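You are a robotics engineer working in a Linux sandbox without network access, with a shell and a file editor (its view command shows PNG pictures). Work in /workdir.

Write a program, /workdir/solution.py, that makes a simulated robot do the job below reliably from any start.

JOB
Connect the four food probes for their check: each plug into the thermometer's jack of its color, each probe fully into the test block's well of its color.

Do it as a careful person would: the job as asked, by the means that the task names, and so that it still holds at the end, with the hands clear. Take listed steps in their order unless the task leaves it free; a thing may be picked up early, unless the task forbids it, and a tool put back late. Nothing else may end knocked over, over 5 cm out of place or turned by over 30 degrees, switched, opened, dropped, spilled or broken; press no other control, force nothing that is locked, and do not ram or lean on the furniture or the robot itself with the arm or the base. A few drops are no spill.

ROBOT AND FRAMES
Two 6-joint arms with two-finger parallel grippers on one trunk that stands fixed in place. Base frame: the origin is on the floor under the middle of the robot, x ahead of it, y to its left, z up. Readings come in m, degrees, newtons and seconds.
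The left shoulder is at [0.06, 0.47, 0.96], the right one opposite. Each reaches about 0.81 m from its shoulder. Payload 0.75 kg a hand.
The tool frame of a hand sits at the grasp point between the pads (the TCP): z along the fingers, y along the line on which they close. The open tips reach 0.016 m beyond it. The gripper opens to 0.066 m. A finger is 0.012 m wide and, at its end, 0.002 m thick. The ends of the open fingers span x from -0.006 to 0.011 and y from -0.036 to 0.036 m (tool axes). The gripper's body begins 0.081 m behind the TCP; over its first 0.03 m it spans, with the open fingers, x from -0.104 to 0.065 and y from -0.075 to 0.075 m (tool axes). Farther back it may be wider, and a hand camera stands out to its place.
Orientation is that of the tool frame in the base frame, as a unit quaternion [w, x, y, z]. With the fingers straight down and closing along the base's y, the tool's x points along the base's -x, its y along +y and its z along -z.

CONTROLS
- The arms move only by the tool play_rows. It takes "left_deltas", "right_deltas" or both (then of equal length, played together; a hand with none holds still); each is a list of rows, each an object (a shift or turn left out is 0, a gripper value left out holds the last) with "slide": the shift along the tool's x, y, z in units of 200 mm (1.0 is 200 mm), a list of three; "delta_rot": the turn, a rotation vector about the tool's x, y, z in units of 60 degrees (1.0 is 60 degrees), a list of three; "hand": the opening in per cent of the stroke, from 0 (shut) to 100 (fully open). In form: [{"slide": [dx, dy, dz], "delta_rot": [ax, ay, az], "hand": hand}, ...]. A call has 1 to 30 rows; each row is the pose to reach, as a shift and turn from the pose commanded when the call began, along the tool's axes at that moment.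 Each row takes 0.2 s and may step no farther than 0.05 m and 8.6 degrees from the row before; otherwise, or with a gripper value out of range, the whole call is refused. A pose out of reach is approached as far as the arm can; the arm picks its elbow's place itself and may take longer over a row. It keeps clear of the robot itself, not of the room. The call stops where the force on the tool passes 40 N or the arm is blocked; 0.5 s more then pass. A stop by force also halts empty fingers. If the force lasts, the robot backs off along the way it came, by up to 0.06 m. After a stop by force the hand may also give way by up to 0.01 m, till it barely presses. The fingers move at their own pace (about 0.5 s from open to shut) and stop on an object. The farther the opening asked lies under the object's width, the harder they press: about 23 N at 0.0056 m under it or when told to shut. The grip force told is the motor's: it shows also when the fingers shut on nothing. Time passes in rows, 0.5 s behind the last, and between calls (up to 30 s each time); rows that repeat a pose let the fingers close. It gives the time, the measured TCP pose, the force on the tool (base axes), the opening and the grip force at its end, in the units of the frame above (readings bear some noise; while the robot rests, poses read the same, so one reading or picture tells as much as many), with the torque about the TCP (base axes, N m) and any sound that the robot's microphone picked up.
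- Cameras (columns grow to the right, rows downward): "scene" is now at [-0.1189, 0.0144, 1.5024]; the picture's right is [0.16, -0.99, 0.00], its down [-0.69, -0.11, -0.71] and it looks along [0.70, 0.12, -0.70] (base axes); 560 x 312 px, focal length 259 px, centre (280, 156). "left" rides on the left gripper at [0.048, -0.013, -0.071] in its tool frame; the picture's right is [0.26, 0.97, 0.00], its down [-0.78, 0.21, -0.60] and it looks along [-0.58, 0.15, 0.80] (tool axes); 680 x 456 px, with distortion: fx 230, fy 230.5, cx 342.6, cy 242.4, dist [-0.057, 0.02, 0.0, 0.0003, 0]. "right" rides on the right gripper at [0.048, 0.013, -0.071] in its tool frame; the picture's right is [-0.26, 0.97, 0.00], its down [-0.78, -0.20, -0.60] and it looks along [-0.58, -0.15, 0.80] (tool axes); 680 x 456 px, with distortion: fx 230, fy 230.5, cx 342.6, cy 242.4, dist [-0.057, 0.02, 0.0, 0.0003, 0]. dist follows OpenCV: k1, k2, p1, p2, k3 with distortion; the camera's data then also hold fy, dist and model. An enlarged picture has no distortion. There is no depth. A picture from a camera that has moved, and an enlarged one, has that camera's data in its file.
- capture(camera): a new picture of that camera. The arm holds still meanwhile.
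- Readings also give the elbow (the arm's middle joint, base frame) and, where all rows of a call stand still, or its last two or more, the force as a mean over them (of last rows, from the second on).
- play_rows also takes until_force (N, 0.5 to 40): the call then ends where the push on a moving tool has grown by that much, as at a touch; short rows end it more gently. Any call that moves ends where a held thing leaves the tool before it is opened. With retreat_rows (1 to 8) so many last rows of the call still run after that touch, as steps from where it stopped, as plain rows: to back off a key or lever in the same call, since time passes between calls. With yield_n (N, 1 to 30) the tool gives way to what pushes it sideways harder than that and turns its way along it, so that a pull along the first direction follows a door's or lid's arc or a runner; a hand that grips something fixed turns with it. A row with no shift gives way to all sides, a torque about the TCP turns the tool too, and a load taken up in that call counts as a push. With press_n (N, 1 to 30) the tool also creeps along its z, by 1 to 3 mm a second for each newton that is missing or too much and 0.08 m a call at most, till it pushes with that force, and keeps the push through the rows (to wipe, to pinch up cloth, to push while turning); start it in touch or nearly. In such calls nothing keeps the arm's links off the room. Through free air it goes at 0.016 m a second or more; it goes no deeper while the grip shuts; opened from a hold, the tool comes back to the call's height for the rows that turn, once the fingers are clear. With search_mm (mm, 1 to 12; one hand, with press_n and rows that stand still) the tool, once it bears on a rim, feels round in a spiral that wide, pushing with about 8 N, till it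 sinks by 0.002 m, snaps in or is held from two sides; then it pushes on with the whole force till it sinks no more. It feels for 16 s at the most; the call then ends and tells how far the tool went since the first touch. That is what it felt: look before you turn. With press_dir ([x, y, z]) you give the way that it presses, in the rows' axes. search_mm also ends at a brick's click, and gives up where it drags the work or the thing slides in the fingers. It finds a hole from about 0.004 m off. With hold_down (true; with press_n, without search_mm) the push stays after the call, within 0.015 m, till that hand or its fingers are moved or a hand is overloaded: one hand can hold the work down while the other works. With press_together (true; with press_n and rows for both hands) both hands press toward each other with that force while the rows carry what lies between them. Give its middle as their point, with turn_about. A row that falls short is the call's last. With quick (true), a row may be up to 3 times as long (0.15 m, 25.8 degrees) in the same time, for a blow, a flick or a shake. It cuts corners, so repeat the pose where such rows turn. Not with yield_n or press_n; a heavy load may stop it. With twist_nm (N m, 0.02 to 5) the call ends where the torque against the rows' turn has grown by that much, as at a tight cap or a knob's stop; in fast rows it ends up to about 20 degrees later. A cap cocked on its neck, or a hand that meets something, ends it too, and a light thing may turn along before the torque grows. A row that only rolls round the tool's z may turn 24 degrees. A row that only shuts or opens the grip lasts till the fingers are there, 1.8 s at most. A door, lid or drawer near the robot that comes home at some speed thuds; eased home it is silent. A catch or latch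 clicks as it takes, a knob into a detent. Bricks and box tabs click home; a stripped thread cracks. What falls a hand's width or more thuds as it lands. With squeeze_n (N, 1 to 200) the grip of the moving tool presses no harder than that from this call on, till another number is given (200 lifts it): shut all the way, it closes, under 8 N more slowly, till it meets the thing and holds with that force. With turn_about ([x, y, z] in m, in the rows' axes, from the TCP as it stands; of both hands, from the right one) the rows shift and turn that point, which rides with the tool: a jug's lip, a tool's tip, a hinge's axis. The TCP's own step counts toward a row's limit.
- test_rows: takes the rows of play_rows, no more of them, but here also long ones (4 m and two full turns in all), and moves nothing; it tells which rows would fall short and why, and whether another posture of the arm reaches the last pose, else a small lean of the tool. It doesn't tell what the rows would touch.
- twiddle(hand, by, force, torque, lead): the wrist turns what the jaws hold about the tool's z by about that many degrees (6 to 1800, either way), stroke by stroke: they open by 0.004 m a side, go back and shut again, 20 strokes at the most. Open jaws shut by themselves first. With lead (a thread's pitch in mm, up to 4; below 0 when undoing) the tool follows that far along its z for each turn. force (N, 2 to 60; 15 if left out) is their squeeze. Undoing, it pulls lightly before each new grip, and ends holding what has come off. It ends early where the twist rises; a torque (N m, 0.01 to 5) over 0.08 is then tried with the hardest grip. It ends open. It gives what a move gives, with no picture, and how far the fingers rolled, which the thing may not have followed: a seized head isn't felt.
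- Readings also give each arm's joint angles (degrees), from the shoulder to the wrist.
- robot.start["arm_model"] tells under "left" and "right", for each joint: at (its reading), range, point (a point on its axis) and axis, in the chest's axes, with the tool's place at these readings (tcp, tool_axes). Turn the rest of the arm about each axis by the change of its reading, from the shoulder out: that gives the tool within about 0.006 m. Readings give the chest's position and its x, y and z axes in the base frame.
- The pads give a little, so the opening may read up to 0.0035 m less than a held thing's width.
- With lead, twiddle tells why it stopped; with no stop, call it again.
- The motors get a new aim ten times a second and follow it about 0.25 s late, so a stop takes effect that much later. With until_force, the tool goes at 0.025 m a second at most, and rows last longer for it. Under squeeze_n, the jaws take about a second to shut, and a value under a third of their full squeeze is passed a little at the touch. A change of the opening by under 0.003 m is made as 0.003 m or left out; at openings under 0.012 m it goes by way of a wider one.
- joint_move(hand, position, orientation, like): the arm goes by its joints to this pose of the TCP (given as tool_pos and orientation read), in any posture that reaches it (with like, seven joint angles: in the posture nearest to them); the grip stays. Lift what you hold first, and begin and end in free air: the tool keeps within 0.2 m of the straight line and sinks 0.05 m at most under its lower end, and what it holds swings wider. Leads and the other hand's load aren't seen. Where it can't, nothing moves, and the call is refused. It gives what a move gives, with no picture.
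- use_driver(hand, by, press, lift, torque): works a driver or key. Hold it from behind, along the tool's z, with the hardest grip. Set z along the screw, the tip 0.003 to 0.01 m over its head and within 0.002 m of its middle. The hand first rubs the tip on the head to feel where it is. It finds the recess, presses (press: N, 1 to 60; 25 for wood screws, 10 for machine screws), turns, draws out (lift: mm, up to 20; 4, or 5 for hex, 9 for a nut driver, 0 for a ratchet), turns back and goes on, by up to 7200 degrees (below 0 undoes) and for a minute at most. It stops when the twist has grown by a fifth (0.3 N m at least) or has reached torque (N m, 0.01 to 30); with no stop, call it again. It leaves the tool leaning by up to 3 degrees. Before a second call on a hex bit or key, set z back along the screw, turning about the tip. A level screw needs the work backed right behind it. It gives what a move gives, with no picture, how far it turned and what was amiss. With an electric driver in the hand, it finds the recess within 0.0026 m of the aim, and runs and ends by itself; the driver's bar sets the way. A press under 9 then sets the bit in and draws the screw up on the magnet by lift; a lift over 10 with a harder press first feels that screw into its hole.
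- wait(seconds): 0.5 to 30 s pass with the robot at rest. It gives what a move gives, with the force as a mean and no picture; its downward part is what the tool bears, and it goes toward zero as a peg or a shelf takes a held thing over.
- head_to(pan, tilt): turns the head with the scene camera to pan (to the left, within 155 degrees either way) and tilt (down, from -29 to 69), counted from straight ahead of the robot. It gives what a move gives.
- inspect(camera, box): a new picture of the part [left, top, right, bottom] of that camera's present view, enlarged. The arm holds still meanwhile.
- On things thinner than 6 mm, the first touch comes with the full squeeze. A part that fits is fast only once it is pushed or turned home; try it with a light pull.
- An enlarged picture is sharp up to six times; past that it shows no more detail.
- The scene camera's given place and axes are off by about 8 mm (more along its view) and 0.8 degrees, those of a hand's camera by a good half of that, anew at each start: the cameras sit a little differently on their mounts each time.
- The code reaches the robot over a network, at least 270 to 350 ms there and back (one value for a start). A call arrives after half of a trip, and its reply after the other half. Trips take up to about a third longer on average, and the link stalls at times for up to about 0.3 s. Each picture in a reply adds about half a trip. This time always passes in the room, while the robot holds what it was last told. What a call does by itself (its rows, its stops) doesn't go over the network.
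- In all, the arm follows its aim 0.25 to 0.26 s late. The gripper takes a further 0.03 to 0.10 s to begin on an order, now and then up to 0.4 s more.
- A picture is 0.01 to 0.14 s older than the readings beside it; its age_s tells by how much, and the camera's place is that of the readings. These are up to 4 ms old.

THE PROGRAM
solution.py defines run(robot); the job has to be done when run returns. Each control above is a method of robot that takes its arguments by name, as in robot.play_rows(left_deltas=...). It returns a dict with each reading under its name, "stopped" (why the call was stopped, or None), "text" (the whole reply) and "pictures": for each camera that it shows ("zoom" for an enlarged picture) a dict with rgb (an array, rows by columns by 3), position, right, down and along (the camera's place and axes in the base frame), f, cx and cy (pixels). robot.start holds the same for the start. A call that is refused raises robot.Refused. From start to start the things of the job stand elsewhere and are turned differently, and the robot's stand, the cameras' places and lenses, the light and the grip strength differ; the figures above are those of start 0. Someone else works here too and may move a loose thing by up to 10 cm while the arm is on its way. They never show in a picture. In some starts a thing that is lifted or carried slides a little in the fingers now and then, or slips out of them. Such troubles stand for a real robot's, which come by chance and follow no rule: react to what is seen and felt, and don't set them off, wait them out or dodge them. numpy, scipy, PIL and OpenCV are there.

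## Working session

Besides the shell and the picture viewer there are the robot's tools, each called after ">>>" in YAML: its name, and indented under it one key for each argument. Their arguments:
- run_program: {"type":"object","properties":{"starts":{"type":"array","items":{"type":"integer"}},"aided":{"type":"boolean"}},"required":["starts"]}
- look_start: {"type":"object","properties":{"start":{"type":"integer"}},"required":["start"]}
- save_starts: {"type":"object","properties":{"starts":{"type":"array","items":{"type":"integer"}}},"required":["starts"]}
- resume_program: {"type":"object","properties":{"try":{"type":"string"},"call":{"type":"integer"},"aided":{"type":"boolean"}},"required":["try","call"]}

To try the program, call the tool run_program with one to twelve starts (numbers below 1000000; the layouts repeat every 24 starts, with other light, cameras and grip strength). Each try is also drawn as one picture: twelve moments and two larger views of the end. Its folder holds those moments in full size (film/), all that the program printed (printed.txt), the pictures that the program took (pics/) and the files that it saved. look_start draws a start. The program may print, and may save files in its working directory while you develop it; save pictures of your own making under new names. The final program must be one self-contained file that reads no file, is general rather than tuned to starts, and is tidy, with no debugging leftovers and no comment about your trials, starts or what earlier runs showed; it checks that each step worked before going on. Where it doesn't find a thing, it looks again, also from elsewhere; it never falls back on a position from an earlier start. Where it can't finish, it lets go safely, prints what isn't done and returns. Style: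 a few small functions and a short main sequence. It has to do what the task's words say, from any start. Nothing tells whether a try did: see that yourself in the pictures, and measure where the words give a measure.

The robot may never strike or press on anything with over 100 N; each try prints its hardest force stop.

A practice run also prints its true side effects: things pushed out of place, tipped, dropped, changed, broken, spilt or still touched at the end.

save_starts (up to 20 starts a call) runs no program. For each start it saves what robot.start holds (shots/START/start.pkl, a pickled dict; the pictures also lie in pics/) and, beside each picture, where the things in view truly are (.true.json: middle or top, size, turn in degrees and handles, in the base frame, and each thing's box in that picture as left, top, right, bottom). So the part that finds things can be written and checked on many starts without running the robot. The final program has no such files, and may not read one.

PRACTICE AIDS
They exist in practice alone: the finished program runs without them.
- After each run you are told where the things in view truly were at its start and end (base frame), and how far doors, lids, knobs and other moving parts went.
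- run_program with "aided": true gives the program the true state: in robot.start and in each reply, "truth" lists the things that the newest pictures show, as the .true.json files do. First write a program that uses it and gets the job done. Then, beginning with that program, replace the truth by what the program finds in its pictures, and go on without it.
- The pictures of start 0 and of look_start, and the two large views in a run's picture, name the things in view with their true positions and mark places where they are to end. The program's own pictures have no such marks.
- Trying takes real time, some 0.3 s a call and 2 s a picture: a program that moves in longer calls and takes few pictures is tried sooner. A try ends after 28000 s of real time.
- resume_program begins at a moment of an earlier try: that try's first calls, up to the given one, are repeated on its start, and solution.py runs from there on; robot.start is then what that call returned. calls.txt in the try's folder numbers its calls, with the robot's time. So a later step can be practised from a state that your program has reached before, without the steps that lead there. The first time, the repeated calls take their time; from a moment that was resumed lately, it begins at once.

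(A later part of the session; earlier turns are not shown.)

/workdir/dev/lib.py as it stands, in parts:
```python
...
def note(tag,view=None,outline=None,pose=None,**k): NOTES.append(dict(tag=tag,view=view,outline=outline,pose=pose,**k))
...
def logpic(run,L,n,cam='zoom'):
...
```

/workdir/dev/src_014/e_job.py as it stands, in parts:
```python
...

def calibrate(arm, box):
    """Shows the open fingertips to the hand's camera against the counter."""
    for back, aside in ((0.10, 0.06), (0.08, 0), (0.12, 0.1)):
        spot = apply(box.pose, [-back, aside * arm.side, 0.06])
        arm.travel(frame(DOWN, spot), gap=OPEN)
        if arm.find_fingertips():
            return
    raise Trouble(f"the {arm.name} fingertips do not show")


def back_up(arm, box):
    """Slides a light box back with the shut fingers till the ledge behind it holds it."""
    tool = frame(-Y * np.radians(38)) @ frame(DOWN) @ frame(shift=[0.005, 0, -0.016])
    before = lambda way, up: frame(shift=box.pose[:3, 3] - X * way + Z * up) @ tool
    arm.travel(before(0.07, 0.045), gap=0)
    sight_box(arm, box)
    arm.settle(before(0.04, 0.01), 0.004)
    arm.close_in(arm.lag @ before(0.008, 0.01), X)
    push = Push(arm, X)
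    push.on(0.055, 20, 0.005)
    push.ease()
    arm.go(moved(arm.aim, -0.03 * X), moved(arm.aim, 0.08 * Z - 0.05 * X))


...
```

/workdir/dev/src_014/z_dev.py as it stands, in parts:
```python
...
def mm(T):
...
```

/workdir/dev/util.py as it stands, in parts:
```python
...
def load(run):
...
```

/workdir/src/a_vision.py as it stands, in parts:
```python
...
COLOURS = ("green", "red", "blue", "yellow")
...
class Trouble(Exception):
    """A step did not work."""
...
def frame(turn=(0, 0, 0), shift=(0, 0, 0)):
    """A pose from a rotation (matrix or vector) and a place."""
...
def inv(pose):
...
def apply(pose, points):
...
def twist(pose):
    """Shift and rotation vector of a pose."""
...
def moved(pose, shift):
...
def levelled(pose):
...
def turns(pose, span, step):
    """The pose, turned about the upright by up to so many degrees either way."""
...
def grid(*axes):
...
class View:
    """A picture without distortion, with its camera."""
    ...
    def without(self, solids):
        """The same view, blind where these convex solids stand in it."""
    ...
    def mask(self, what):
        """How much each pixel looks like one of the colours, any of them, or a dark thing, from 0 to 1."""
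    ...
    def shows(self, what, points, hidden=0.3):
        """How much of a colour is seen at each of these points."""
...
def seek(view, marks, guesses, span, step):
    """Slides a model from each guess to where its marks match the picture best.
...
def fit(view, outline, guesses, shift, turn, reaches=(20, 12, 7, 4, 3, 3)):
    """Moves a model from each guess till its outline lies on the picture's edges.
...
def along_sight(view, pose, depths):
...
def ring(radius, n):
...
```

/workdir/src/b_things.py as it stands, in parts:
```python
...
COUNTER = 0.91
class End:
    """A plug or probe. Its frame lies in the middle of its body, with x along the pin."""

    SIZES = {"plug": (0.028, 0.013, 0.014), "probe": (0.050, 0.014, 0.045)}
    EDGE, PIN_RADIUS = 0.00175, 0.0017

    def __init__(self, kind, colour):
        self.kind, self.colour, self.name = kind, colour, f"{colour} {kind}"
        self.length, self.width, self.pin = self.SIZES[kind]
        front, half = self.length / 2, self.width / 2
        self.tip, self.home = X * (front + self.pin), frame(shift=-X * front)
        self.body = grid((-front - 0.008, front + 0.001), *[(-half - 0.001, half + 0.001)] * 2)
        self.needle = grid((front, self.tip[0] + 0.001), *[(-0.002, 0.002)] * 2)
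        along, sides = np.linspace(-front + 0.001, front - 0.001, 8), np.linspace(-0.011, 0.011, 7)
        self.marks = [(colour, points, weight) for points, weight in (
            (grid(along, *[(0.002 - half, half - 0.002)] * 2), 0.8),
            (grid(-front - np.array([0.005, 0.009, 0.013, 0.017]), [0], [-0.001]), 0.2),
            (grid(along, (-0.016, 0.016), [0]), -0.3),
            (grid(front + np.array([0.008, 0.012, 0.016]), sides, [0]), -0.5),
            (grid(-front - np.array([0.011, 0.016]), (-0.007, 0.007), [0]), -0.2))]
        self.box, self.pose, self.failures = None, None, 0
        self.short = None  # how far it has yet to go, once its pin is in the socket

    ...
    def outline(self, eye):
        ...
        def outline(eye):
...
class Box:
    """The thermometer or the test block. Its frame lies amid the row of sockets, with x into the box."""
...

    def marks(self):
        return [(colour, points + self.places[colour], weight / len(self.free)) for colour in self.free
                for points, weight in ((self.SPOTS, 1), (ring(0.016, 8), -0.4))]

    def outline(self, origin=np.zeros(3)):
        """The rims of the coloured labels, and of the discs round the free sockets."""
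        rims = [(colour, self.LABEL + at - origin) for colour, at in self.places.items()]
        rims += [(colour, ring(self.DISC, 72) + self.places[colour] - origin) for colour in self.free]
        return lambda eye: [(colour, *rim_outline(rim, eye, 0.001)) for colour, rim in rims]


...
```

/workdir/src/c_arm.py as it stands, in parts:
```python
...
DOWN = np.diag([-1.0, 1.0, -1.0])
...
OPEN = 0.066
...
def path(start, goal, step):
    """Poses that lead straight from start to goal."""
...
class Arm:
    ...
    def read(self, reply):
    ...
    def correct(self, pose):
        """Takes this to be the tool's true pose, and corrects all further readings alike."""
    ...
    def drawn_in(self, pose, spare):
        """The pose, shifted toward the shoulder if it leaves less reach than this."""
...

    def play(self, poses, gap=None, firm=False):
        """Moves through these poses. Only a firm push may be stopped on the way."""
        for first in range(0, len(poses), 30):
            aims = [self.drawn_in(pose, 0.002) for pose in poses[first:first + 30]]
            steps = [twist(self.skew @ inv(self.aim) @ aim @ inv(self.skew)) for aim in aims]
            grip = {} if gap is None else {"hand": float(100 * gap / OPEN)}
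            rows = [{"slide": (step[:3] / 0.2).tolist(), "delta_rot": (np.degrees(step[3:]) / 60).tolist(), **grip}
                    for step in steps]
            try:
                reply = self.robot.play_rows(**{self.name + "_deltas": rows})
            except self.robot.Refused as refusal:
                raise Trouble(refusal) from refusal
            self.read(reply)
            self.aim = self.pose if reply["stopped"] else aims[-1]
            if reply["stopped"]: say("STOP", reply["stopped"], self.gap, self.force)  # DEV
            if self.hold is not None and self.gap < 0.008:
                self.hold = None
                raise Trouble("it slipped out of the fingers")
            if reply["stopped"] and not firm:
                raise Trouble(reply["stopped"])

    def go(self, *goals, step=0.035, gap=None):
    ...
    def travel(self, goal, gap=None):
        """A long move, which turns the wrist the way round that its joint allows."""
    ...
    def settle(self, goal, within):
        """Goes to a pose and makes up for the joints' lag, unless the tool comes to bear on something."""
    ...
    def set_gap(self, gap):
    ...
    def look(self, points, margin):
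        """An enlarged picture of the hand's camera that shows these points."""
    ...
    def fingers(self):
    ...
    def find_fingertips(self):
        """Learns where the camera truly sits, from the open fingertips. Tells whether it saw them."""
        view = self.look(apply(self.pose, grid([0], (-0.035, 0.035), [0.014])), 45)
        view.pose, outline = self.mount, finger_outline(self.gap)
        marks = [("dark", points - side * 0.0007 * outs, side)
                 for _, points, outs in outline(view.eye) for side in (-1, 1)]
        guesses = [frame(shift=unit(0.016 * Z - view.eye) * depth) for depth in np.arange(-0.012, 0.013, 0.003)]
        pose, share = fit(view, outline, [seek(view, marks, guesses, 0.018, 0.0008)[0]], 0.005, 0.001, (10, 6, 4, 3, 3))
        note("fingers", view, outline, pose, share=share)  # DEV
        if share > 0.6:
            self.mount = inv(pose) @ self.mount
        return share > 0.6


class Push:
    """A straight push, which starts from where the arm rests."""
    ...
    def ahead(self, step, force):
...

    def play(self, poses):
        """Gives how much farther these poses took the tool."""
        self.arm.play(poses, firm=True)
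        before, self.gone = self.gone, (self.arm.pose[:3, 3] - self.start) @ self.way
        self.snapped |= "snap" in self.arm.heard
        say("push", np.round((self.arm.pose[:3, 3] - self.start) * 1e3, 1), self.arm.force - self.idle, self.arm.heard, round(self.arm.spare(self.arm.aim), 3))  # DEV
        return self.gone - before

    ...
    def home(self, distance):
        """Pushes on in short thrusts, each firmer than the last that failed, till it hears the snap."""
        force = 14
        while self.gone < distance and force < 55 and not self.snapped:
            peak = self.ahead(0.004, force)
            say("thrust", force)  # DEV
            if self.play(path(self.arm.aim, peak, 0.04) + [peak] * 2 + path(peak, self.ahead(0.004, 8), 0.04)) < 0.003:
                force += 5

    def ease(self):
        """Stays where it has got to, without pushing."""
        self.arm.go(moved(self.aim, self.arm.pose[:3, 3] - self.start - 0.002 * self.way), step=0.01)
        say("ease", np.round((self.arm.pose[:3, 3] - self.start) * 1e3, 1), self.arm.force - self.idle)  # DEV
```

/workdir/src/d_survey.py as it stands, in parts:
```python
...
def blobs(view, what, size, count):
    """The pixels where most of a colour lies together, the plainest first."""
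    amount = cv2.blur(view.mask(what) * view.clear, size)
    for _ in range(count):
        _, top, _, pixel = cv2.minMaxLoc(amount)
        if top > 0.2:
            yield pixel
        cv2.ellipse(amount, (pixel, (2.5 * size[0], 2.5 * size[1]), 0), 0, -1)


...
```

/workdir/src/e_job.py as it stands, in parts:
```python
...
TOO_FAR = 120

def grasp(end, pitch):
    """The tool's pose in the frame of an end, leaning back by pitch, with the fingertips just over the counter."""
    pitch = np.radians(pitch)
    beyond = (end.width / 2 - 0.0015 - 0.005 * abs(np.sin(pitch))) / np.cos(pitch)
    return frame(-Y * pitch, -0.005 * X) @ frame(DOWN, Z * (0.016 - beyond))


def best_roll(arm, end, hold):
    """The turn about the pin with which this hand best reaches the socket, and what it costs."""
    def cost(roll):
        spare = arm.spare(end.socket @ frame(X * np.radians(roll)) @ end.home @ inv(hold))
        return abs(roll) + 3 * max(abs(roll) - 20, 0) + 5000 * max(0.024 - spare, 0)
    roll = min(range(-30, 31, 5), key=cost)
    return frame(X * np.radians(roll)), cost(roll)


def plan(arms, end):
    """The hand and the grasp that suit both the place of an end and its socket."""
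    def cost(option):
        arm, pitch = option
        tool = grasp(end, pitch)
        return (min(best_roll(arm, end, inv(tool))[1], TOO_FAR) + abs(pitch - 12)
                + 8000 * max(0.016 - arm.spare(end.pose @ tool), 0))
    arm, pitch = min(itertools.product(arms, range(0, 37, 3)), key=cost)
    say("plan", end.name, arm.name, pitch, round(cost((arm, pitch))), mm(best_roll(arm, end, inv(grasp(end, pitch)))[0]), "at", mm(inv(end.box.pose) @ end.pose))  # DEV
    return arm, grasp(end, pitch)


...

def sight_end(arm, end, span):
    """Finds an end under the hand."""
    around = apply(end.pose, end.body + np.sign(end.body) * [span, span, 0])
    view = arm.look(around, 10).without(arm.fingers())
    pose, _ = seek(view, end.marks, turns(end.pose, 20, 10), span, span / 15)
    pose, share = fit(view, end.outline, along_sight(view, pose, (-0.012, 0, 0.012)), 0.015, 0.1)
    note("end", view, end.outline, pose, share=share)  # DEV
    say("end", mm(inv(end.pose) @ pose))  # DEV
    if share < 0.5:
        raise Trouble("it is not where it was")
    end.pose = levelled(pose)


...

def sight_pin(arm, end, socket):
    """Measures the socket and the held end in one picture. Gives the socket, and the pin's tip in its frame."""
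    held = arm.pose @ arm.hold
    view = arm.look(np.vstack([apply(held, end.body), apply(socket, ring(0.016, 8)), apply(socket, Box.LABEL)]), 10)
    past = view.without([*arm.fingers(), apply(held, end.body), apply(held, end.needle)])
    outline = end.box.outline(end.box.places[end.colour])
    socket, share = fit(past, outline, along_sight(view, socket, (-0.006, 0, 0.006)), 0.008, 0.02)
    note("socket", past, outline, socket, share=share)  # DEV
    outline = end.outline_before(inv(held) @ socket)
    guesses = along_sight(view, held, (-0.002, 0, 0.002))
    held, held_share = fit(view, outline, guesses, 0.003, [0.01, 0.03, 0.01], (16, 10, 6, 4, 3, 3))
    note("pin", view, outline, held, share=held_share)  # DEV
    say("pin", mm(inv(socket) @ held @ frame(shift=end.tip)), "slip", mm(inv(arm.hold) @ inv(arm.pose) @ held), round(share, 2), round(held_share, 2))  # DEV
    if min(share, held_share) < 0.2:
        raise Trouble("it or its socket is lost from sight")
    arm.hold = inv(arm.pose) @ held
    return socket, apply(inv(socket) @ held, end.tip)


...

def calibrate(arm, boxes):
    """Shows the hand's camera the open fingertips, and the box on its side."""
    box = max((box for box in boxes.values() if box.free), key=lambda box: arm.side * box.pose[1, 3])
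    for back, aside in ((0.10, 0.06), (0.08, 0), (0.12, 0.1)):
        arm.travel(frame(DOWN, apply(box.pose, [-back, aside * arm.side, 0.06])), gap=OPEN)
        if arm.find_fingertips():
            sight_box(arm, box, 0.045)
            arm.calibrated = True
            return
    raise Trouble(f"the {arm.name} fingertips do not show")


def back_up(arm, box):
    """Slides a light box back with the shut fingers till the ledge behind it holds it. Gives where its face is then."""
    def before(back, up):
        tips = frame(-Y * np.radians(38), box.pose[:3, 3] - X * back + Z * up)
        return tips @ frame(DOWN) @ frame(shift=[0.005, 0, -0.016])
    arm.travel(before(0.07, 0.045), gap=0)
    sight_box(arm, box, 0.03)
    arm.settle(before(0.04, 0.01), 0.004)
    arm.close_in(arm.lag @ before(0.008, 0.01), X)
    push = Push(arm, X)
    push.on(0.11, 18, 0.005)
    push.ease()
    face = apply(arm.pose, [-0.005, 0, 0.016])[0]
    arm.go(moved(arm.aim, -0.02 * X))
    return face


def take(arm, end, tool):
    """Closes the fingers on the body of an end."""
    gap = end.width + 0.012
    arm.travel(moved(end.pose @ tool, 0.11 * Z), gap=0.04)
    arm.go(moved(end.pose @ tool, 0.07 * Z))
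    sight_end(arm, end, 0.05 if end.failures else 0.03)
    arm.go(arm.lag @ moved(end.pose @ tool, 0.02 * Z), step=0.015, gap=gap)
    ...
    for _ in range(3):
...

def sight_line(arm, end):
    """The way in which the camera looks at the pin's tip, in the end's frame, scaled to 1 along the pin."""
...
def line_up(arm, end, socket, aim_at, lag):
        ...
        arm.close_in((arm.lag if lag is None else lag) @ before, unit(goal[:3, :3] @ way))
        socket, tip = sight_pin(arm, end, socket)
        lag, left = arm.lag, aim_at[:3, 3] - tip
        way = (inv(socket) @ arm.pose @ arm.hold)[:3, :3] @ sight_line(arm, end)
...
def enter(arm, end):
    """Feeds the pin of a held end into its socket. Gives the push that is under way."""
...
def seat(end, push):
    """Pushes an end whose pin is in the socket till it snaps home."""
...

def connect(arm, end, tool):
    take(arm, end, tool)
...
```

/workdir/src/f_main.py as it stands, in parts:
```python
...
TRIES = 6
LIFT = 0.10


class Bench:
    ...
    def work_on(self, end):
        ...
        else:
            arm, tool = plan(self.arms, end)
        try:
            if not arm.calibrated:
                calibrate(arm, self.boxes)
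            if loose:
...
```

View /workdir/pics/a.png

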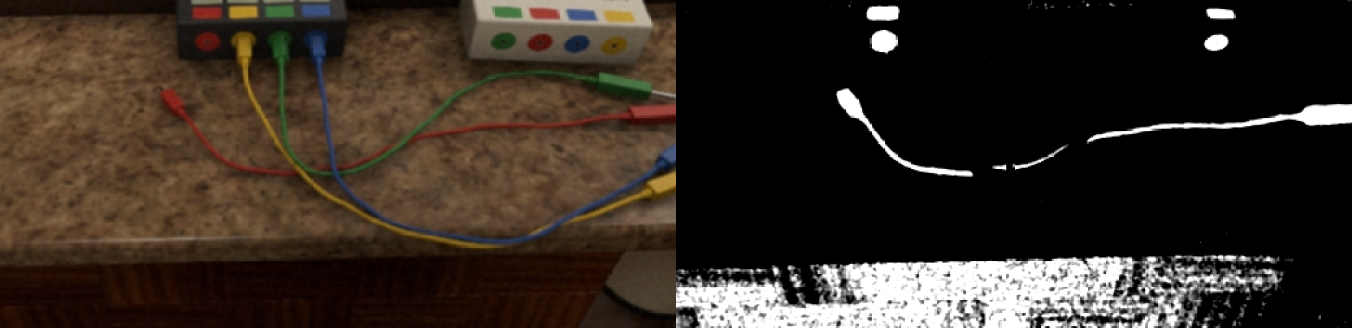

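```bash
cd /workdir && python3 - <<'EOF'
def sub(path, old, new):
    s=open(path).read(); assert s.count(old)==1,(path,old,s.count(old)); open(path,'w').write(s.replace(old,new))
def between(path, a, b, new):
    s=open(path).read(); i=s.index(a); j=s.index(b,i) if b else len(s); open(path,'w').write(s[:i]+new+s[j:])
c='src/c_arm.py'
sub(c,'''    def play(self, poses, gap=None, firm=False):
        """Moves through these poses. Only a firm push may be stopped on the way."""''','''    def play(self, poses, gap=None, thrust=False):
        """Moves through these poses. Only a thrust may be stopped on the way."""''')
sub(c,'''play_rows(**{self.name + "_deltas": rows})''','''play_rows(**{self.name + "_deltas": rows}, quick=thrust)''')
sub(c,'and not firm:','and not thrust:')
sub(c,'''    def play(self, poses):
        """Gives how much farther these poses took the tool."""
        self.arm.play(poses, firm=True)''','''    def play(self, poses, thrust=False):
        """Gives how much farther these poses took the tool."""
        self.arm.play(poses, thrust=thrust)''')
between(c,'        force = 14\n','    def ease','''        force = 15
        while self.gone < distance and force <= 55 and not self.snapped:
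            rise = [self.ahead(0.004, lean) for lean in np.linspace(8, force, 2 + force // 18)]
            say("thrust", force)  # DEV
            if self.play(path(self.arm.aim, rise[0], 0.04) + rise[1:] + rise[-1:] + rise[::-1], thrust=True) < 0.003:
                force += 5

''')
d='src/d_survey.py'
sub(d,'''    """The pixels where most of a colour lies together, the plainest first."""
    amount = cv2.blur(view.mask(what) * view.clear, size)
''','''    """The pixels where a patch of a colour stands out from what is round it, the plainest first."""
    amount = cv2.blur(view.mask(what) * view.clear, size) - cv2.blur(view.mask(what), (45, 45))
''')
a='src/a_vision.py'
b='src/b_things.py'
sub(b,'''    SIZES = {"plug": (0.028, 0.013, 0.014), "probe": (0.050, 0.014, 0.045)}
''','''    SIZES = {"plug": (0.028, 0.013, 0.014), "probe": (0.050, 0.014, 0.045)}
    GRIPS = {"plug": (-0.005, -0.001, -0.008), "probe": (-0.005, 0.007, -0.016, 0.001, -0.011)}
''')
e='src/e_job.py'
between(e,'def grasp(','def best_roll','''def grasp(end, pitch, at=-0.005):
    """The tool's pose in the frame of an end, leaning back by pitch, with the fingertips just over the counter."""
    pitch = np.radians(pitch)
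    beyond = (end.width / 2 - 0.0015 - 0.005 * abs(np.sin(pitch))) / np.cos(pitch)
    return frame(-Y * pitch, X * at) @ frame(DOWN, Z * (0.016 - beyond))


''')
sub(e,'"""The hand and the grasp that suit','"""The hand and the pitch that suit')
sub(e,'    return arm, grasp(end, pitch)\n','    return arm, pitch\n')
between(e,'def sight_end','def sight_pin','''def crowding(view, end, points):
    """How much of the other leads' colours is seen at these points."""
    return sum(view.shows(colour, points, hidden=0).mean() for colour in COLOURS if colour != end.colour)


def sight_end(arm, end, span):
    """Finds a loose end under the hand. Gives the place along it that leaves the fingers most room."""
    around = apply(end.pose, end.body + np.sign(end.body) * [span, span, 0])
    view = arm.look(around, 10).without(arm.fingers())
    pose, _ = seek(view, end.marks, turns(end.pose, 20, 10), span, span / 15)
    pose, share = fit(view, end.outline, along_sight(view, pose, (-0.012, 0, 0.012)), 0.015, 0.1)
    note("end", view, end.outline, pose, share=share)  # DEV
    say("end", mm(inv(end.pose) @ pose))  # DEV
    if share < 0.4:
        raise Trouble("it is not where it was")
    end.pose, grips = levelled(pose), np.roll(End.GRIPS[end.kind], -end.failures)
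    room = grid(np.linspace(-0.008, 0.008, 9), np.linspace(-0.016, 0.016, 17), (-0.003, 0.007, 0.017))
    say("crowd", grips, [round(float(crowding(view, end, apply(end.pose, room + X * at))), 2) for at in grips])  # DEV
    return min(grips, key=lambda at: crowding(view, end, apply(end.pose, room + X * at)) + 3 * abs(at - grips[0]))


def sight_box(arm, box):
    """Finds a box before the empty hand, and takes from it where the hand truly is."""
    view = arm.look(apply(box.pose, Box.CORNERS * [0.3, 1.2, 1.5]), 15).without(arm.fingers())
    pose, score = seek(view, box.marks(), [moved(box.pose, Z * z) for z in (-0.01, 0, 0.01)], 0.045, 0.003)
    pose, share = fit(view, box.outline(), along_sight(view, pose, (-0.015, 0, 0.015)), 0.02, 0.1)
    note("box", view, box.outline(), pose, share=share, sc=score)  # DEV
    true = box.pose @ inv(pose) @ arm.pose
    if share < 0.45 or np.linalg.norm(twist(arm.skew @ inv(arm.pose) @ true)[3:]) > 0.16:
        raise Trouble("the box is not where it was")
    arm.correct(true)
    say("box", mm(inv(box.pose) @ pose), "offset", np.round(arm.offset * 1e3), "skew", mm(arm.skew), round(score, 2))  # DEV


def sight_hold(arm, end):
    """Measures how the fingers hold an end, and sees that no other lead came along."""
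    held = arm.pose @ moved(arm.hold, -Y * arm.hold[1, 3])
    view = arm.look(apply(held, end.body), 25)
    guesses = [held @ frame(Y * tilt, [x, 0, z]) for x, z, tilt in grid((0, -0.005, 0.005), (0, -0.004, 0.004), (0, -0.2, 0.2))]
    held, share = fit(view, end.held_outline, guesses, [0.005, 0.0005, 0.005], [0.01, 0.08, 0.01], (16, 9, 5, 3, 3))
    top = grid(np.arange((inv(held) @ arm.pose)[0, 3] - 0.005, end.length / 2, 0.001), np.linspace(-0.005, 0.005, 7), [end.width / 2])
    note("held", view, end.held_outline, held, share=share, gap=arm.gap * 1e3)  # DEV
    say("hold", mm(inv(arm.hold) @ inv(arm.pose) @ held), "foreign", round(float(crowding(view, end, apply(held, top))), 2))  # DEV
    if share < 0.25:
        raise Trouble("it does not sit well in the fingers")
    arm.hold = inv(arm.pose) @ held
    if crowding(view, end, apply(held, top)) > 0.08:
        raise Trouble("another lead is caught on it")


''')
sub(e,'def sight_pin(arm, end, socket):','def sight_pin(arm, end, socket, span=0):')
sub(e,'''    outline = end.box.outline(end.box.places[end.colour])
    socket, share = fit(past, outline, along_sight(view, socket, (-0.006, 0, 0.006)), 0.008, 0.02)
''','''    outline = end.box.outline(end.box.places[end.colour])
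    guesses = [socket, seek(past, Box.marks_of(end.colour), [socket], span, 0.001)[0]] if span else [socket]
    guesses = [pose for guess in guesses for pose in along_sight(view, guess, (-0.006, 0, 0.006))]
    socket, share = fit(past, outline, guesses, 0.008, 0.02)
''')
between(b,'    def marks(self):','    def outline(self, origin','''    @classmethod
    def marks_of(cls, colour):
        return [(colour, cls.SPOTS, 1), (colour, ring(0.016, 8), -0.4)]

    def marks(self):
        return [(colour, points + self.places[colour], weight / len(self.free))
                for colour in self.free for _, points, weight in self.marks_of(colour)]

''')
between(e,'def calibrate','def back_up','''def calibrate(arm, box):
    """Shows the open fingertips to the hand's camera against the counter."""
    for back, aside in ((0.10, 0.06), (0.08, 0), (0.12, 0.1)):
        arm.travel(frame(DOWN, apply(box.pose, [-back, aside * arm.side, 0.06])), gap=OPEN)
        if arm.find_fingertips():
            return
    raise Trouble(f"the {arm.name} fingertips do not show")


''')
sub(e,'sight_box(arm, box, 0.03)','sight_box(arm, box)')
sub(c,'''            self.mount = inv(pose) @ self.mount
        return share > 0.6''','''            self.mount, self.calibrated = inv(pose) @ self.mount, True
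        return self.calibrated''')
between(e,'def take(','def sight_line','''def take_bearings(arm, end, pitch):
    """Looks at the box from over the socket, with the arm posed as it will be there."""
    tool = grasp(end, pitch)
    roll, _ = best_roll(arm, end, inv(tool))
    arm.travel(end.socket @ frame(shift=[-0.05, 0, 0.075]) @ roll @ tool, gap=OPEN)
    sight_box(arm, end.box)


def grip(arm, end, goal, widest):
    """Sinks the open fingers round an end and closes them; higher up if they pinch more than its body."""
    for rise in (0, 0.003, 0.005):
        arm.settle(moved(goal, rise * Z), (0.004, 0.003, 0.0012))
        if arm.pose[2, 3] > goal[2, 3] + 0.007:
            raise Trouble("something lies in the fingers' way")
        arm.set_gap(0)
        say("gap", arm.gap)  # DEV
        if arm.gap < end.width - 0.0035:
            raise Trouble("the fingers missed it")
        if arm.gap < widest:
            arm.hold = inv(arm.pose) @ end.pose
            return
        arm.set_gap(end.opening)
    raise Trouble("the fingers did not get it alone")


def pick(arm, end, pitch):
    """Takes a loose end, and draws its pin out from under whatever lies on it."""
    over = end.pose @ grasp(end, pitch)
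    arm.travel(moved(over, 0.1 * Z), gap=end.opening)
    arm.go(moved(over, 0.07 * Z))
    tool = grasp(end, pitch, sight_end(arm, end, 0.04 if end.failures else 0.025))
    arm.go(arm.lag @ moved(end.pose @ tool, 0.05 * Z), arm.lag @ moved(end.pose @ tool, 0.02 * Z), step=0.015)
    sight_end(arm, end, 0.012)
    grip(arm, end, end.pose @ tool, end.width - 0.0002)
    arm.go(moved(arm.aim, 0.018 * Z), moved(arm.aim, 0.04 * Z - (end.pin + 0.005) * end.pose[:3, 0]), step=0.015)
    sight_hold(arm, end)


def carry(arm, end):
    """Brings a held end over its socket, high enough that its lead is laid over the others."""
    roll, cost = best_roll(arm, end, arm.hold)
    arm.go(moved(arm.aim, 0.045 * Z), step=0.02)
    arm.travel(end.socket @ frame(shift=[-0.03, 0, 0.065] - end.tip) @ roll @ inv(arm.hold))
    if cost > TOO_FAR + 30:
        raise Trouble(f"the {arm.name} hand can't reach the socket with this hold")
    sight_hold(arm, end)


''')
sub(e,'''        socket, tip = sight_pin(arm, end, socket)
        lag, left''','''        socket, tip = sight_pin(arm, end, socket, 0.012 if lag is None else 0)
        lag, left''')
between(e,'def connect','', '''def connect(arm, end, pitch):
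    take_bearings(arm, end, pitch)
    if end.short is None:
        pick(arm, end, pitch)
        carry(arm, end)
        seat(end, enter(arm, end))
    else:
        goal = end.socket @ best_roll(arm, end, inv(grasp(end, pitch)))[0] @ inv(end.socket) @ end.pose @ grasp(end, pitch)
        arm.go(arm.lag @ goal @ frame(shift=-0.05 * Z), arm.lag @ goal @ frame(shift=-0.02 * Z), step=0.015, gap=end.opening)
        grip(arm, end, goal, 1.5 * end.width)
        seat(end, Push(arm, end.socket[:3, 0]))


def put_down(arm, end):
    """Lays a held end on the counter under the hand, clear of the box and of the counter's edge."""
    spot, face = levelled(arm.pose @ arm.hold), end.socket[0, 3]
    back = max(apply(spot, end.tip)[0] - face + 0.035, 0) + min(spot[0, 3] - face + 0.15, 0)
    spot = moved(spot, [-back, 0, COUNTER + end.width / 2 + 0.002 - spot[2, 3]])
    spot = arm.drawn_in(spot @ inv(arm.hold), 0.025)
    arm.go(moved(arm.aim, -back * X), arm.lag @ moved(spot, 0.02 * Z), step=0.015)
    arm.settle(spot, (0.01, 0.01, 0.003))


def let_go(arm, end):
    """Leaves an end in its socket or on the counter, and lifts the hand clear."""
    if arm.hold is not None and end.short is None:
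        with contextlib.suppress(Trouble):
            put_down(arm, end)
    arm.hold = None
    with contextlib.suppress(Trouble):
        arm.set_gap(end.opening)
        up = arm.aim @ frame(shift=-0.04 * Z)
        arm.go(up, step=0.02)
        arm.go(moved(up, 0.07 * Z - 0.03 * X), step=0.02, gap=OPEN)
''')
sub(b,'''        self.tip, self.home = X''','''        self.opening = self.width + 0.011
        self.tip, self.home = X''')
f='src/f_main.py'
sub(f,'LIFT = 0.10\n','')
sub(f,'arm, tool = plan','arm, pitch = plan')
sub(f,'connect(arm, end, tool)','connect(arm, end, pitch)')
sub(f,'calibrate(arm, self.boxes)','calibrate(arm, end.box)')
EOF
./build.sh; cat > t13.py <<'EOF'
# offline: new sight_hold on the logged pictures, against the hold that the pin looks ended with
exec(open('dev/lib.py').read())
import time
said=[]
def say(*a): said.append(' '.join(' '.join(str(x) for x in a).split()))
class A: pass
for run in sys.argv[1:]:
    L,N,S=load(run); end=None; out=[]
    for i,n in enumerate(N):
        if n['tag']=='say' and n['text'].startswith('plan'): w=n['text'].split(); end=End(w[2],w[1]); side=w[3]
        if n['tag']=='held':
            v=View(logpic(run,L,n['call'])); txt=N[i+1]['text']
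            d=np.array([float(x) for x in __import__('re').findall(r'-?\d+\.?\d*',txt)][:6]); prior=n['pose']@inv(frame(np.radians(d[3:]),d[:3]/1e3))
            out.append((n['call'],end,v,prior,n))
    print(run,len(out))
EOF
python3 t11.py | cut -c1-20,60-200 | head -4
```

```text
014_start24 126 [arr91])] [1.0, 0.32, 1.0, 0.25, 0.0, 0.0, 0.0, 0.0] [0.94, 0.97, 0.96, 0.99, 0.98, 1.0] 1.6
014_start24 252 [arr91])] [1.0, 1.0, 1.0, 1.0, 1.0, 0.0, 0.0, 0.0] [0.98, 0.97, 0.99] 1.2
014_start24 363 [arr91])] [1.0, 1.0, 1.0, 1.0, 1.0, 1.0, 1.0, 0.0] [0.98] 0.9
014_start25 138 [arr41])] [1.0, 0.24, 1.0, 0.13, 0.0, 0.0, 0.0, 0.0] [0.97, 1.0, 0.97, 0.97, 1.0, 1.0] 1.7
```

>>> run_program:
  starts: [64,61,52,67,51]

```text
start 64: the program crashed; ended at 431 s after 273 calls; force stops 0; side effects: none; picture: runs/020_start64/film.png
truly, at the start (base frame, m): yellow lead middle [0.396, -0.043, 0.913]; yellow plug middle [0.425, 0.203, 0.916], turned -96.0 degrees; yellow probe middle [0.363, -0.316, 0.917], turned -154.0 degrees; blue lead middle [0.4, -0.159, 0.913]; blue plug middle [0.401, 0.089, 0.917], turned -79.0 degrees; blue probe middle [0.38, -0.435, 0.917], turned 168.0 degrees; red lead middle [0.435, -0.155, 0.913]; red plug middle [0.439, 0.095, 0.916], turned -118.0 degrees; red probe middle [0.43, -0.431, 0.917], turned -41.0 degrees; green lead middle [0.478, -0.133, 0.913]; green plug middle [0.489, 0.117, 0.916], turned -65.0 degrees; green probe middle [0.467, -0.409, 0.917], turned -105.0 degrees; test block middle [0.556, -0.321, 0.938], turned -93.0 degrees; bench thermometer middle [0.556, -0.008, 0.938], turned -90.0 degrees
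truly, at the end (base frame, m): yellow lead middle [0.355, -0.124, 0.916]; yellow plug middle [0.523, 0.009, 0.94], turned -89.0 degrees; yellow probe middle [0.355, -0.367, 0.917], turned 173.0 degrees; blue lead middle [0.384, -0.208, 0.919]; blue plug middle [0.524, -0.062, 0.94], turned 91.0 degrees; red lead middle [0.427, -0.129, 0.917]; red plug middle [0.524, 0.045, 0.94], turned -89.0 degrees; red probe middle [0.432, -0.399, 0.917], turned -177.0 degrees; green lead middle [0.513, -0.161, 0.919]; green plug middle [0.52, -0.026, 0.94], turned -91.0 degrees; green probe middle [0.452, -0.387, 0.917], turned 165.0 degrees; bench thermometer middle [0.574, -0.009, 0.938], turned -90.0 degrees; measuring jug middle [0.725, -0.16, 0.982], turned 20.0 degrees; test block middle [0.556, -0.321, 0.938], turned -93.0 degrees; pomegranate middle [0.7, -0.295, 0.954], turned -90.0 degrees; steel roll-top box middle [0.806, 0.135, 1.002], turned 90.0 degrees
truly, parts that move: steel roll-top box lid turns from 0 (shut) to 78 (open) degrees: -0 at the start, -0 to -0 on the way, -0 at the end
blue plug: stopped in row 2 (right hand): the arm was blocked (hand on something outside); the commanded pose is now the measured one
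blue plug: it or its socket is lost from sight
green plug: the left hand can't reach the socket with this hold
green plug: it slipped out of the fingers
Traceback (most recent call last):
  File "solution.py", line 1021, in run
    _run(Recorder(robot))
    ~~~~^^^^^^^^^^^^^^^^^
  File "solution.py", line 986, in run
    bench.work_on(end)
    ~~~~~~~~~~~~~^^^^^
  File "solution.py", line 972, in work_on
    connect(arm, end, pitch)
    ~~~~~~~^^^^^^^^^^^^^^^^^
  File "solution.py", line 887, in connect
    take_bearings(arm, end, pitch)
    ~~~~~~~~~~~~~^^^^^^^^^^^^^^^^^
  File "solution.py", line 789, in take_bearings
    sight_box(arm, end.box)
    ~~~~~~~~~^^^^^^^^^^^^^^
  File "solution.py", line 708, in sight_box
    pose, score = seek(view, box.marks(), [moved(box.pose, Z * z) for z in (-0.01, 0, 0.01)], 0.045, 0.003)
                  ~~~~^^^^^^^^^^^^^^^^^^^^^^^^^^^^^^^^^^^^^^^^^^^^^^^^^^^^^^^^^^^^^^^^^^^^^^^^^^^^^^^^^^^^^
  File "solution.py", line 156, in seek
    if score.max() > top:
       ^^^^^^^^^
AttributeError: 'int' object has no attribute 'max'

start 61: the program ran to its end; ended at 676 s after 471 calls; force stops 0; side effects: none; picture: runs/020_start61/film.png
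truly, at the start (base frame, m): yellow lead middle [0.305, -0.117, 0.913]; yellow plug middle [0.299, 0.133, 0.916], turned -69.0 degrees; yellow probe middle [0.311, -0.394, 0.917], turned -148.0 degrees; blue lead middle [0.345, -0.125, 0.913]; blue plug middle [0.339, 0.125, 0.916], turned -80.0 degrees; blue probe middle [0.352, -0.401, 0.917], turned -152.0 degrees; red lead middle [0.395, -0.202, 0.913]; red plug middle [0.395, 0.048, 0.916], turned -115.0 degrees; red probe middle [0.394, -0.478, 0.917], turned -41.0 degrees; green lead middle [0.438, -0.122, 0.913]; green plug middle [0.44, 0.128, 0.916], turned -63.0 degrees; green probe middle [0.437, -0.399, 0.917], turned -103.0 degrees; test block middle [0.511, -0.34, 0.938], turned -95.0 degrees; bench thermometer middle [0.511, -0.04, 0.938], turned -92.0 degrees; measuring jug middle [0.675, -0.16, 0.982], turned 20.0 degrees; pomegranate middle [0.65, -0.295, 0.954], turned -90.0 degrees
truly, at the end (base frame, m): yellow lead middle [0.377, -0.205, 0.93]; yellow plug middle [0.474, -0.022, 0.94], turned 89.0 degrees; yellow probe middle [0.478, -0.398, 0.94], turned -141.0 degrees; blue lead middle [0.346, -0.221, 0.923]; blue plug middle [0.474, -0.094, 0.94], turned 63.0 degrees; blue probe middle [0.478, -0.362, 0.94], turned 159.0 degrees; red lead middle [0.365, -0.154, 0.921]; red probe middle [0.477, -0.325, 0.94], turned -111.0 degrees; green lead middle [0.343, -0.183, 0.923]; green plug middle [0.474, -0.058, 0.94], turned -90.0 degrees; green probe middle [0.478, -0.29, 0.94], turned -90.0 degrees; test block middle [0.524, -0.344, 0.938], turned -90.0 degrees
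truly, parts that move: steel roll-top box lid turns from 0 (shut) to 78 (open) degrees: -0 at the start, -0 to -0 on the way, -0 at the end
green plug: it can't be lined up with its socket
All plugs and probes are seated.

start 52: the program ran to its end; ended at 718 s after 485 calls; force stops 0; side effects: none; picture: runs/020_start52/film.png
truly, at the start (base frame, m): yellow lead middle [0.262, -0.128, 0.913]; yellow plug middle [0.274, 0.121, 0.916], turned -73.0 degrees; yellow probe middle [0.249, -0.405, 0.917], turned -152.0 degrees; blue lead middle [0.319, -0.019, 0.913]; blue plug middle [0.337, 0.231, 0.916], turned -86.0 degrees; blue probe middle [0.3, -0.295, 0.917], turned -160.0 degrees; red lead middle [0.369, -0.035, 0.914]; red plug middle [0.401, 0.211, 0.916], turned -99.0 degrees; red probe middle [0.345, -0.306, 0.917], turned -167.0 degrees; green lead middle [0.378, -0.144, 0.913]; green plug middle [0.357, 0.105, 0.916], turned -40.0 degrees; green probe middle [0.403, -0.42, 0.917], turned -103.0 degrees; test block middle [0.471, -0.34, 0.938], turned -90.0 degrees; bench thermometer middle [0.442, -0.044, 0.938], turned -84.0 degrees; pomegranate middle [0.6, -0.295, 0.954], turned -90.0 degrees; measuring jug middle [0.625, -0.16, 0.982], turned 20.0 degrees
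truly, at the end (base frame, m): yellow lead middle [0.33, -0.195, 0.932]; yellow plug middle [0.424, -0.02, 0.94], turned 2.0 degrees; yellow probe middle [0.428, -0.394, 0.94], turned -54.0 degrees; blue lead middle [0.297, -0.214, 0.922]; blue plug middle [0.424, -0.092, 0.94], turned 11.0 degrees; blue probe middle [0.428, -0.358, 0.94], turned -127.0 degrees; red lead middle [0.32, -0.156, 0.923]; red plug middle [0.423, 0.016, 0.94], turned -36.0 degrees; red probe middle [0.428, -0.322, 0.94], turned 168.0 degrees; green lead middle [0.346, -0.163, 0.943]; green plug middle [0.424, -0.056, 0.94], turned -97.0 degrees; green probe middle [0.427, -0.286, 0.94], turned -90.0 degrees; test block middle [0.474, -0.34, 0.938], turned -90.0 degrees; utensil crock middle [0.65, -0.5, 0.99], turned -90.0 degrees
truly, parts that move: steel roll-top box lid turns from 0 (shut) to 78 (open) degrees: -0 at the start, -0 to -0 on the way, -0 at the end
blue plug: it did not snap home
green probe: something lies in the fingers' way
All plugs and probes are seated.

start 67: the program ran to its end; ended at 591 s after 400 calls; force stops 0; side effects: none; picture: runs/020_start67/film.png
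truly, at the start (base frame, m): yellow lead middle [0.255, -0.131, 0.913]; yellow plug middle [0.255, 0.119, 0.916], turned -71.0 degrees; yellow probe middle [0.256, -0.408, 0.917], turned -150.0 degrees; blue lead middle [0.321, -0.029, 0.913]; blue plug middle [0.352, 0.218, 0.916], turned -83.0 degrees; blue probe middle [0.294, -0.302, 0.917], turned -150.0 degrees; red lead middle [0.314, -0.2, 0.914]; red plug middle [0.303, 0.049, 0.916], turned -87.0 degrees; red probe middle [0.312, -0.475, 0.917], turned -68.0 degrees; green lead middle [0.354, -0.119, 0.913]; green plug middle [0.331, 0.129, 0.917], turned -84.0 degrees; green probe middle [0.377, -0.395, 0.917], turned -59.0 degrees; test block middle [0.452, -0.268, 0.938], turned -92.0 degrees; bench thermometer middle [0.454, -0.062, 0.938], turned -85.0 degrees; pomegranate middle [0.6, -0.295, 0.954], turned -90.0 degrees; measuring jug middle [0.625, -0.16, 0.982], turned 20.0 degrees
truly, at the end (base frame, m): yellow lead middle [0.299, -0.177, 0.924]; yellow plug middle [0.424, -0.039, 0.94], turned -10.0 degrees; yellow probe middle [0.428, -0.323, 0.94], turned -132.0 degrees; blue lead middle [0.309, -0.148, 0.923]; blue plug middle [0.424, -0.111, 0.94], turned -90.0 degrees; blue probe middle [0.428, -0.287, 0.94], turned -110.0 degrees; red lead middle [0.296, -0.131, 0.921]; red plug middle [0.424, -0.003, 0.94], turned 87.0 degrees; red probe middle [0.428, -0.251, 0.94], turned -112.0 degrees; green lead middle [0.284, -0.147, 0.924]; green plug middle [0.424, -0.075, 0.94], turned -39.0 degrees; green probe middle [0.428, -0.215, 0.94], turned 129.0 degrees; test block middle [0.474, -0.269, 0.938], turned -90.0 degrees; utensil crock middle [0.65, -0.5, 0.99], turned -90.0 degrees
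truly, parts that move: steel roll-top box lid turns from 0 (shut) to 78 (open) degrees: -0 at the start, -0 to -0 on the way, -0 at the end
All plugs and probes are seated.

start 51: the program ran to its end; ended at 711 s after 455 calls; force stops 0; side effects: none; picture: runs/020_start51/film.png
truly, at the start (base frame, m): yellow lead middle [0.264, 0.003, 0.913]; yellow plug middle [0.262, 0.253, 0.916], turned -70.0 degrees; yellow probe middle [0.266, -0.274, 0.917], turned -149.0 degrees; blue lead middle [0.334, 0.099, 0.913]; blue plug middle [0.331, 0.342, 0.916], turned -100.0 degrees; blue probe middle [0.319, -0.171, 0.917], turned -147.0 degrees; red lead middle [0.348, -0.063, 0.914]; red plug middle [0.321, 0.183, 0.916], turned -116.0 degrees; red probe middle [0.335, -0.337, 0.917], turned -11.0 degrees; green lead middle [0.395, 0.028, 0.913]; green plug middle [0.413, 0.277, 0.916], turned -64.0 degrees; green probe middle [0.374, -0.248, 0.917], turned -107.0 degrees; bench thermometer middle [0.458, 0.117, 0.938], turned -92.0 degrees; test block middle [0.467, -0.2, 0.938], turned -93.0 degrees; pomegranate middle [0.6, -0.145, 0.954], turned -90.0 degrees; measuring jug middle [0.625, -0.01, 0.982], turned 20.0 degrees
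truly, at the end (base frame, m): yellow lead middle [0.353, -0.054, 0.936]; yellow plug middle [0.424, 0.133, 0.94], turned -52.0 degrees; yellow probe middle [0.428, -0.255, 0.94], turned -104.0 degrees; blue lead middle [0.354, -0.054, 0.926]; blue plug middle [0.424, 0.061, 0.94], turned -93.0 degrees; blue probe middle [0.428, -0.219, 0.94], turned -5.0 degrees; red lead middle [0.352, -0.031, 0.952]; red plug middle [0.424, 0.169, 0.94], turned -85.0 degrees; red probe middle [0.428, -0.183, 0.94], turned -133.0 degrees; green lead middle [0.359, -0.001, 0.92]; green plug middle [0.424, 0.097, 0.94], turned 96.0 degrees; green probe middle [0.428, -0.147, 0.94], turned -90.0 degrees; test block middle [0.474, -0.201, 0.938], turned -90.0 degrees
truly, parts that move: steel roll-top box lid turns from 0 (shut) to 78 (open) degrees: -0 at the start, -0 to -0 on the way, -0 at the end
blue probe: another lead is caught on it
blue probe: another lead is caught on it
All plugs and probes are seated.
```

```bash
cd /workdir; python3 sm.py 020; python3 lg.py 020_start64 38 100 plan,hold,pin,STOP,TROU,settle,box | cut -c1-140 | grep -v '<box>' | head -30
```

```text
020_start51 455
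36 bpl l12/0. p5 (-0. -0.1) F15x1 ok | 76 gpl l12/0. p8 (-0.6 -0.5) F15x1 ok | 128 ypl l12/0. p3 (-0.1 0.2) F25x3 ok | 167 rpl l12/0. p4 (-0.6 0.5) F15x1 ok | 235 gpr r12/0. p3 (-0.1 0.4) F25x6 ok | 282 rpr r12/0. p4 (1.6 0.6) F20x5 ok | 369 ypr r12/0. p3 (-0.6 0.1) F25x6 ok | 411 bpr r12/0. p3 (-0.2 0.3) F20x5 ok
020_start52 485
44 bpl l36/-20. p4 (-0.1 -0.1) F55x9  !it did not snap home | 93 bpl r12/0. p4 (0.1 0.3) F15x1 ok | 130 gpl r24/0. p4 (0. -0.2) F25x3 ok | 170 ypl r15/0. p6 (-0.7 -0.2) F15x1 ok | 223 rpl l15/0. p3 (0.9 0.4) F20x2 ok | 300 gpr r12/0. p4 (1.1 -0.5) F15x5 ok | 342 rpr r12/0. p4 (0.3 -0.) F25x7 ok | 389 bpr r12/0. p3 (0.1 -0.1) F20x4 ok | 433 ypr r12/0. p6 (0.2 0.1) F25x7 ok
020_start61 471
33 bpl r27/0. p4 (-0.3 -0.6) F20x2 ok | 73 gpl l24/-20. p6 (0.2 0.2) F0x0  !it can't be lined up with its socket | 114 gpl r12/0. p7 (-0.4 0.1) F15x1 ok | 172 ypl r24/0. p9 (0.6 0.2) F15x1 ok | 228 rpl l12/-15. p4 (-0.9 -0.2) F15x1 ok | 296 gpr r12/0. p4 (0.4 -0.) F25x5 ok | 341 rpr r12/0. p3 (0.4 -0.2) F25x6 ok | 383 bpr r12/0. p5 (-0.3 -0.) F15x5 ok | 428 ypr r12/0. p3 (0.4 -0.) F20x7 ok
020_start64 273
62 bpl r33/0. p2 (0.4 -0.1) F0x0  !it or its socket is lost from sight | 116 gpl r33/0. p3 (0.4 0.1) F25x5  !it slipped out of the fingers | 157 ypl l18/-20. p3 (-0. -0.2) F20x2 ok | 195 rpl l9/-20. p3 (-0.1 0.1) F15x1 ok | 231 bpl r18/5. p3 (-0.4 -0.6) F15x1 ok
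020_start67 400
38 bpl l27/-30. p3 (0.1 -0.4) F20x2 ok | 81 gpl r24/0. p4 (0.2 -0.) F15x2 ok | 123 ypl r12/0. p4 (0.2 0.2) F15x1 ok | 164 rpl r12/5. p4 (-0.3 -0.2) F15x1 ok | 231 gpr r12/0. p3 (0. -0.6) F20x5 ok | 271 rpr r12/0. p5 (-0.7 -0.7) F25x5 ok | 315 bpr r12/0. p3 (-0.2 -0.6) F20x5 ok | 356 ypr r12/0. p3 (-0.9 -0.8) F20x7 ok
41 box [-0.2 -0.5 0.6] [-0.1 -0.7 -0.1] offset [-1. -6. -6.] skew [0. 0. 0.] [0.2 1.9 3.2] 0.68
42 settle [ 2.5 1.2 -1.4] [ 0.1 0.1 -0.1] [-4.7 -6.4 -0.8]
62 plan blue plug right 33 21 [0. 0. 0.] [0. 0. 0.] at [-133.4 93.5 -23.5] [ 0. 0. 101.8]
64 box [ 0.9 -1.5 -1.4] [-0.2 -0.3 -0.2] offset [-1. -5. -5.] skew [0. 0. 0.] [-0.1 2.2 3.2] 0.97
70 settle [ 0. -4.9 -3. ] [ 0.2 -0.3 0.3] [7.1 5.8 4.1]
71 settle [ 0.8 -2.2 -0.7] [ 0.3 -0.3 -0.2] [7.9 7.9 3.5]
74 hold [ 8.3 2.9 -1.2] [-0. 1.9 0.4] foreign 0.0
77 hold [-1.9 0.6 1.1] [ 0.1 1.9 -0.3] foreign 0.0
79 pin [-16.7 -1.3 4.9] [-0.1 0.7 -0.3] slip [-0.8 0. 0.3] [0.1 0.7 0.1] 0.41 0.3
81 pin [-4.8 1.5 0.7] [-0.1 0.4 -0.1] slip [ 2.2 -0. -1.5] [ 0.1 0.3 -0. ] 0.41 0.14
83 settle [-1.8 -0.6 -0.5] [-0.2 0. 0.5] [ 3.8 6. -0.3]
86 TROUBLE blue plug it or its socket is lost from sight
91 plan green plug left 0 132 [0. 0. 0.] [-30. 0. 0.] at [-46.4 121.7 -23.5] [ 0. 0. 86.8]
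95 box [ 3.9 -1.3 1.1] [ 0.5 -1.4 -0.3] offset [-2. 2. 1.] skew [0. 0. 0.] [ 0.5 1.1 -0.9] 1.0
```

```bash
cd /workdir && python3 lg.py 020_start64 1 37 box,push,STOP,TROU,settle | cut -c1-140 | grep -v '<box>' | tail -14; python3 lg.py 020_start64 140 153 | cut -c1-140;  python3 lg.py 020_start52 66 88 pin,push,thrust,STOP,TROU| cut -c1-120 | grep -v thrust; python3 vw.py 020_start64 74,77,79,81 4 0.55; cp pics/a.png pics/b.png; python3 vw.py 020_start61 89-103 4 0.55; python3 -c "
import cv2,numpy as np
cv2.imwrite('pics/a.png',np.vstack([cv2.imread('pics/b.png'),cv2.imread('pics/a.png')]))"
```

```text
19 push [15. 2.4 -0.6] [3.2 7.4 2.5] 0.013
20 push [15.2 4.3 -0.7] [-2.5 -1. 0.2] 0.012
21 push [15.2 4.6 -1. ] [-2.8 0.8 0.7] 0.011
22 push [15.5 4.7 -1.8] [-1.7 5.8 2.3] 0.011
23 push [22.5 -0.8 -2.2] [-3. 4.1 1.5] 0.011
24 push [22.7 5.3 -0.7] [-3.1 0.8 -0.3] 0.007
25 push [22.8 5.5 -0.5] [-4.5 1.2 1.8] 0.007
26 push [23. 5.7 -2.1] [-9.7 0.1 1. ] 0.007
27 push [ 23.2 6.3 -10.2] [-1.6 14.9 2.9] 0.007
28 push [23. 6. -8.6] [-2.4 14.8 3.6] 0.007
29 push [ 23. 5.5 -12.5] [-11.3 5.8 -0.2] 0.007
30 push [ 23.3 5.3 -11.4] [-7.7 14.7 1.5] 0.007
31 STOP row 2 (right hand): the arm was blocked (hand on something outside) 0.0 [-4.5 -6.6 -0.8]
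34 TROUBLE blue plug row 2 (right hand): the arm was blocked (hand on something outside)
140 push [ 7.7 -0.6 -1.1] [-3.8 -4. 0.4] 0.027
141 pin [ 7.6 0.1 -1.2] [15.2 0.4 0.1] slip [-0.5 -0.2 0.3] [0. 0.3 0.1] 0.97 0.41
142 push [ 8. 0.3 -1.3] [-5.4 -5.1 1.2] 0.025
143 push [10.1 0.9 -1.7] [-5.7 -3.2 0.3] 0.025
144 push [10.7 0.6 -2.1] [-10.4 -4.8 0.1] 0.023
144 thrust 15
145 push [11. 0.5 -2.1] [-7.4 0.5 4.9] 0.023
145 thrust 20
146 push [13.7 0.1 -1.8] [-5.8 1.9 4.2] 0.022
146 thrust 25
147 STOP row 6 (right hand): the arm was blocked 0.0118 [2.8 2.1 1.3]
147 push [20.1 -0.5 -2.5] [9. 7.6 3. ] 0.021
147 thrust 25
148 STOP row 6 (right hand): the arm was blocked 0.0118 [-0.7 -0.5 -2.6]
148 push [23.7 -0.5 -2.3] [ 5.5 5. -0.9] 0.018
148 thrust 25
149 STOP row 6 (right hand): the held thing left the tool 0.0 [-1.6 -1.9 -1.6]
152 TROUBLE green plug it slipped out of the fingers
66 pin [-6.5 0.8 4.3] [-19.9 -0.3 0.1] slip [ 0.2 0.1 -0.1] [ 0.1 -0.1 0.1] 0.98 0.57
68 push [1.5 0. 0.1] [ 0.5 -1.3 -0.4] 0.033
69 push [ 3.4 -0.6 0.2] [ 0.3 -0.1 0.3] 0.032
70 push [ 4.9 -1.1 0.7] [-0.1 -0.3 0.5] 0.031
71 push [ 7.2 -1.2 0.6] [ 1.3 0.4 -0.4] 0.031
72 pin [ 8.7 -2.1 0.1] [-19.9 -0.1 -0.1] slip [ 0.1 0.1 -0.2] [ 0.1 0.2 -0.1] 0.97 0.42
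73 push [ 7.9 -2.7 0.3] [-1. 1.1 0.7] 0.029
74 push [ 8. -3.8 0.3] [ 0.5 -8.8 4.2] 0.028
75 push [ 8.1 -3.7 0.1] [-6.2 2.6 0.1] 0.028
76 push [ 8.3 -3.8 0. ] [ -2.6 -11.9 3.8] 0.028
77 STOP row 6 (left hand): the arm was blocked 0.012 [ 2.7 -4.5 2. ]
77 push [ 7.9 -4. -1.9] [ 6.8 -12.5 3.2] 0.028
78 STOP row 6 (left hand): the arm was blocked 0.012 [ 1.7 -4.1 1.2]
78 push [ 8.1 -3.9 -1.2] [ 5.8 -12.1 2.4] 0.028
79 STOP row 6 (left hand): the arm was blocked 0.012 [ 0.4 -0.4 0.4]
79 push [ 9. -3. 1.9] [ 4.5 -8.4 1.6] 0.028
80 STOP row 6 (left hand): the arm was blocked 0.012 [-3.8 7.6 -1.1]
80 push [ 9.2 -1.7 4.5] [ 0.3 -0.4 0.1] 0.029
81 STOP row 6 (left hand): the arm was blocked 0.012 [-3.4 5.5 -1.7]
81 push [ 9.4 -1.2 6. ] [ 0.7 -2.5 -0.5] 0.029
82 STOP row 6 (left hand): the arm was blocked 0.012 [-3.2 6.9 -2.7]
82 push [ 9.9 -0.9 8.7] [ 0.9 -1.1 -1.5] 0.028
83 STOP row 6 (left hand): the arm was blocked 0.012 [-4.6 7. -1.4]
83 push [10.5 -0.8 10.9] [-0.5 -1. -0.2] 0.029
84 STOP row 6 (left hand): the arm was blocked 0.012 [-3.4 7.3 -2.7]
84 push [10.6 -1.3 13.8] [ 0.7 -0.7 -1.5] 0.028
88 TROUBLE blue plug it did not snap home
```

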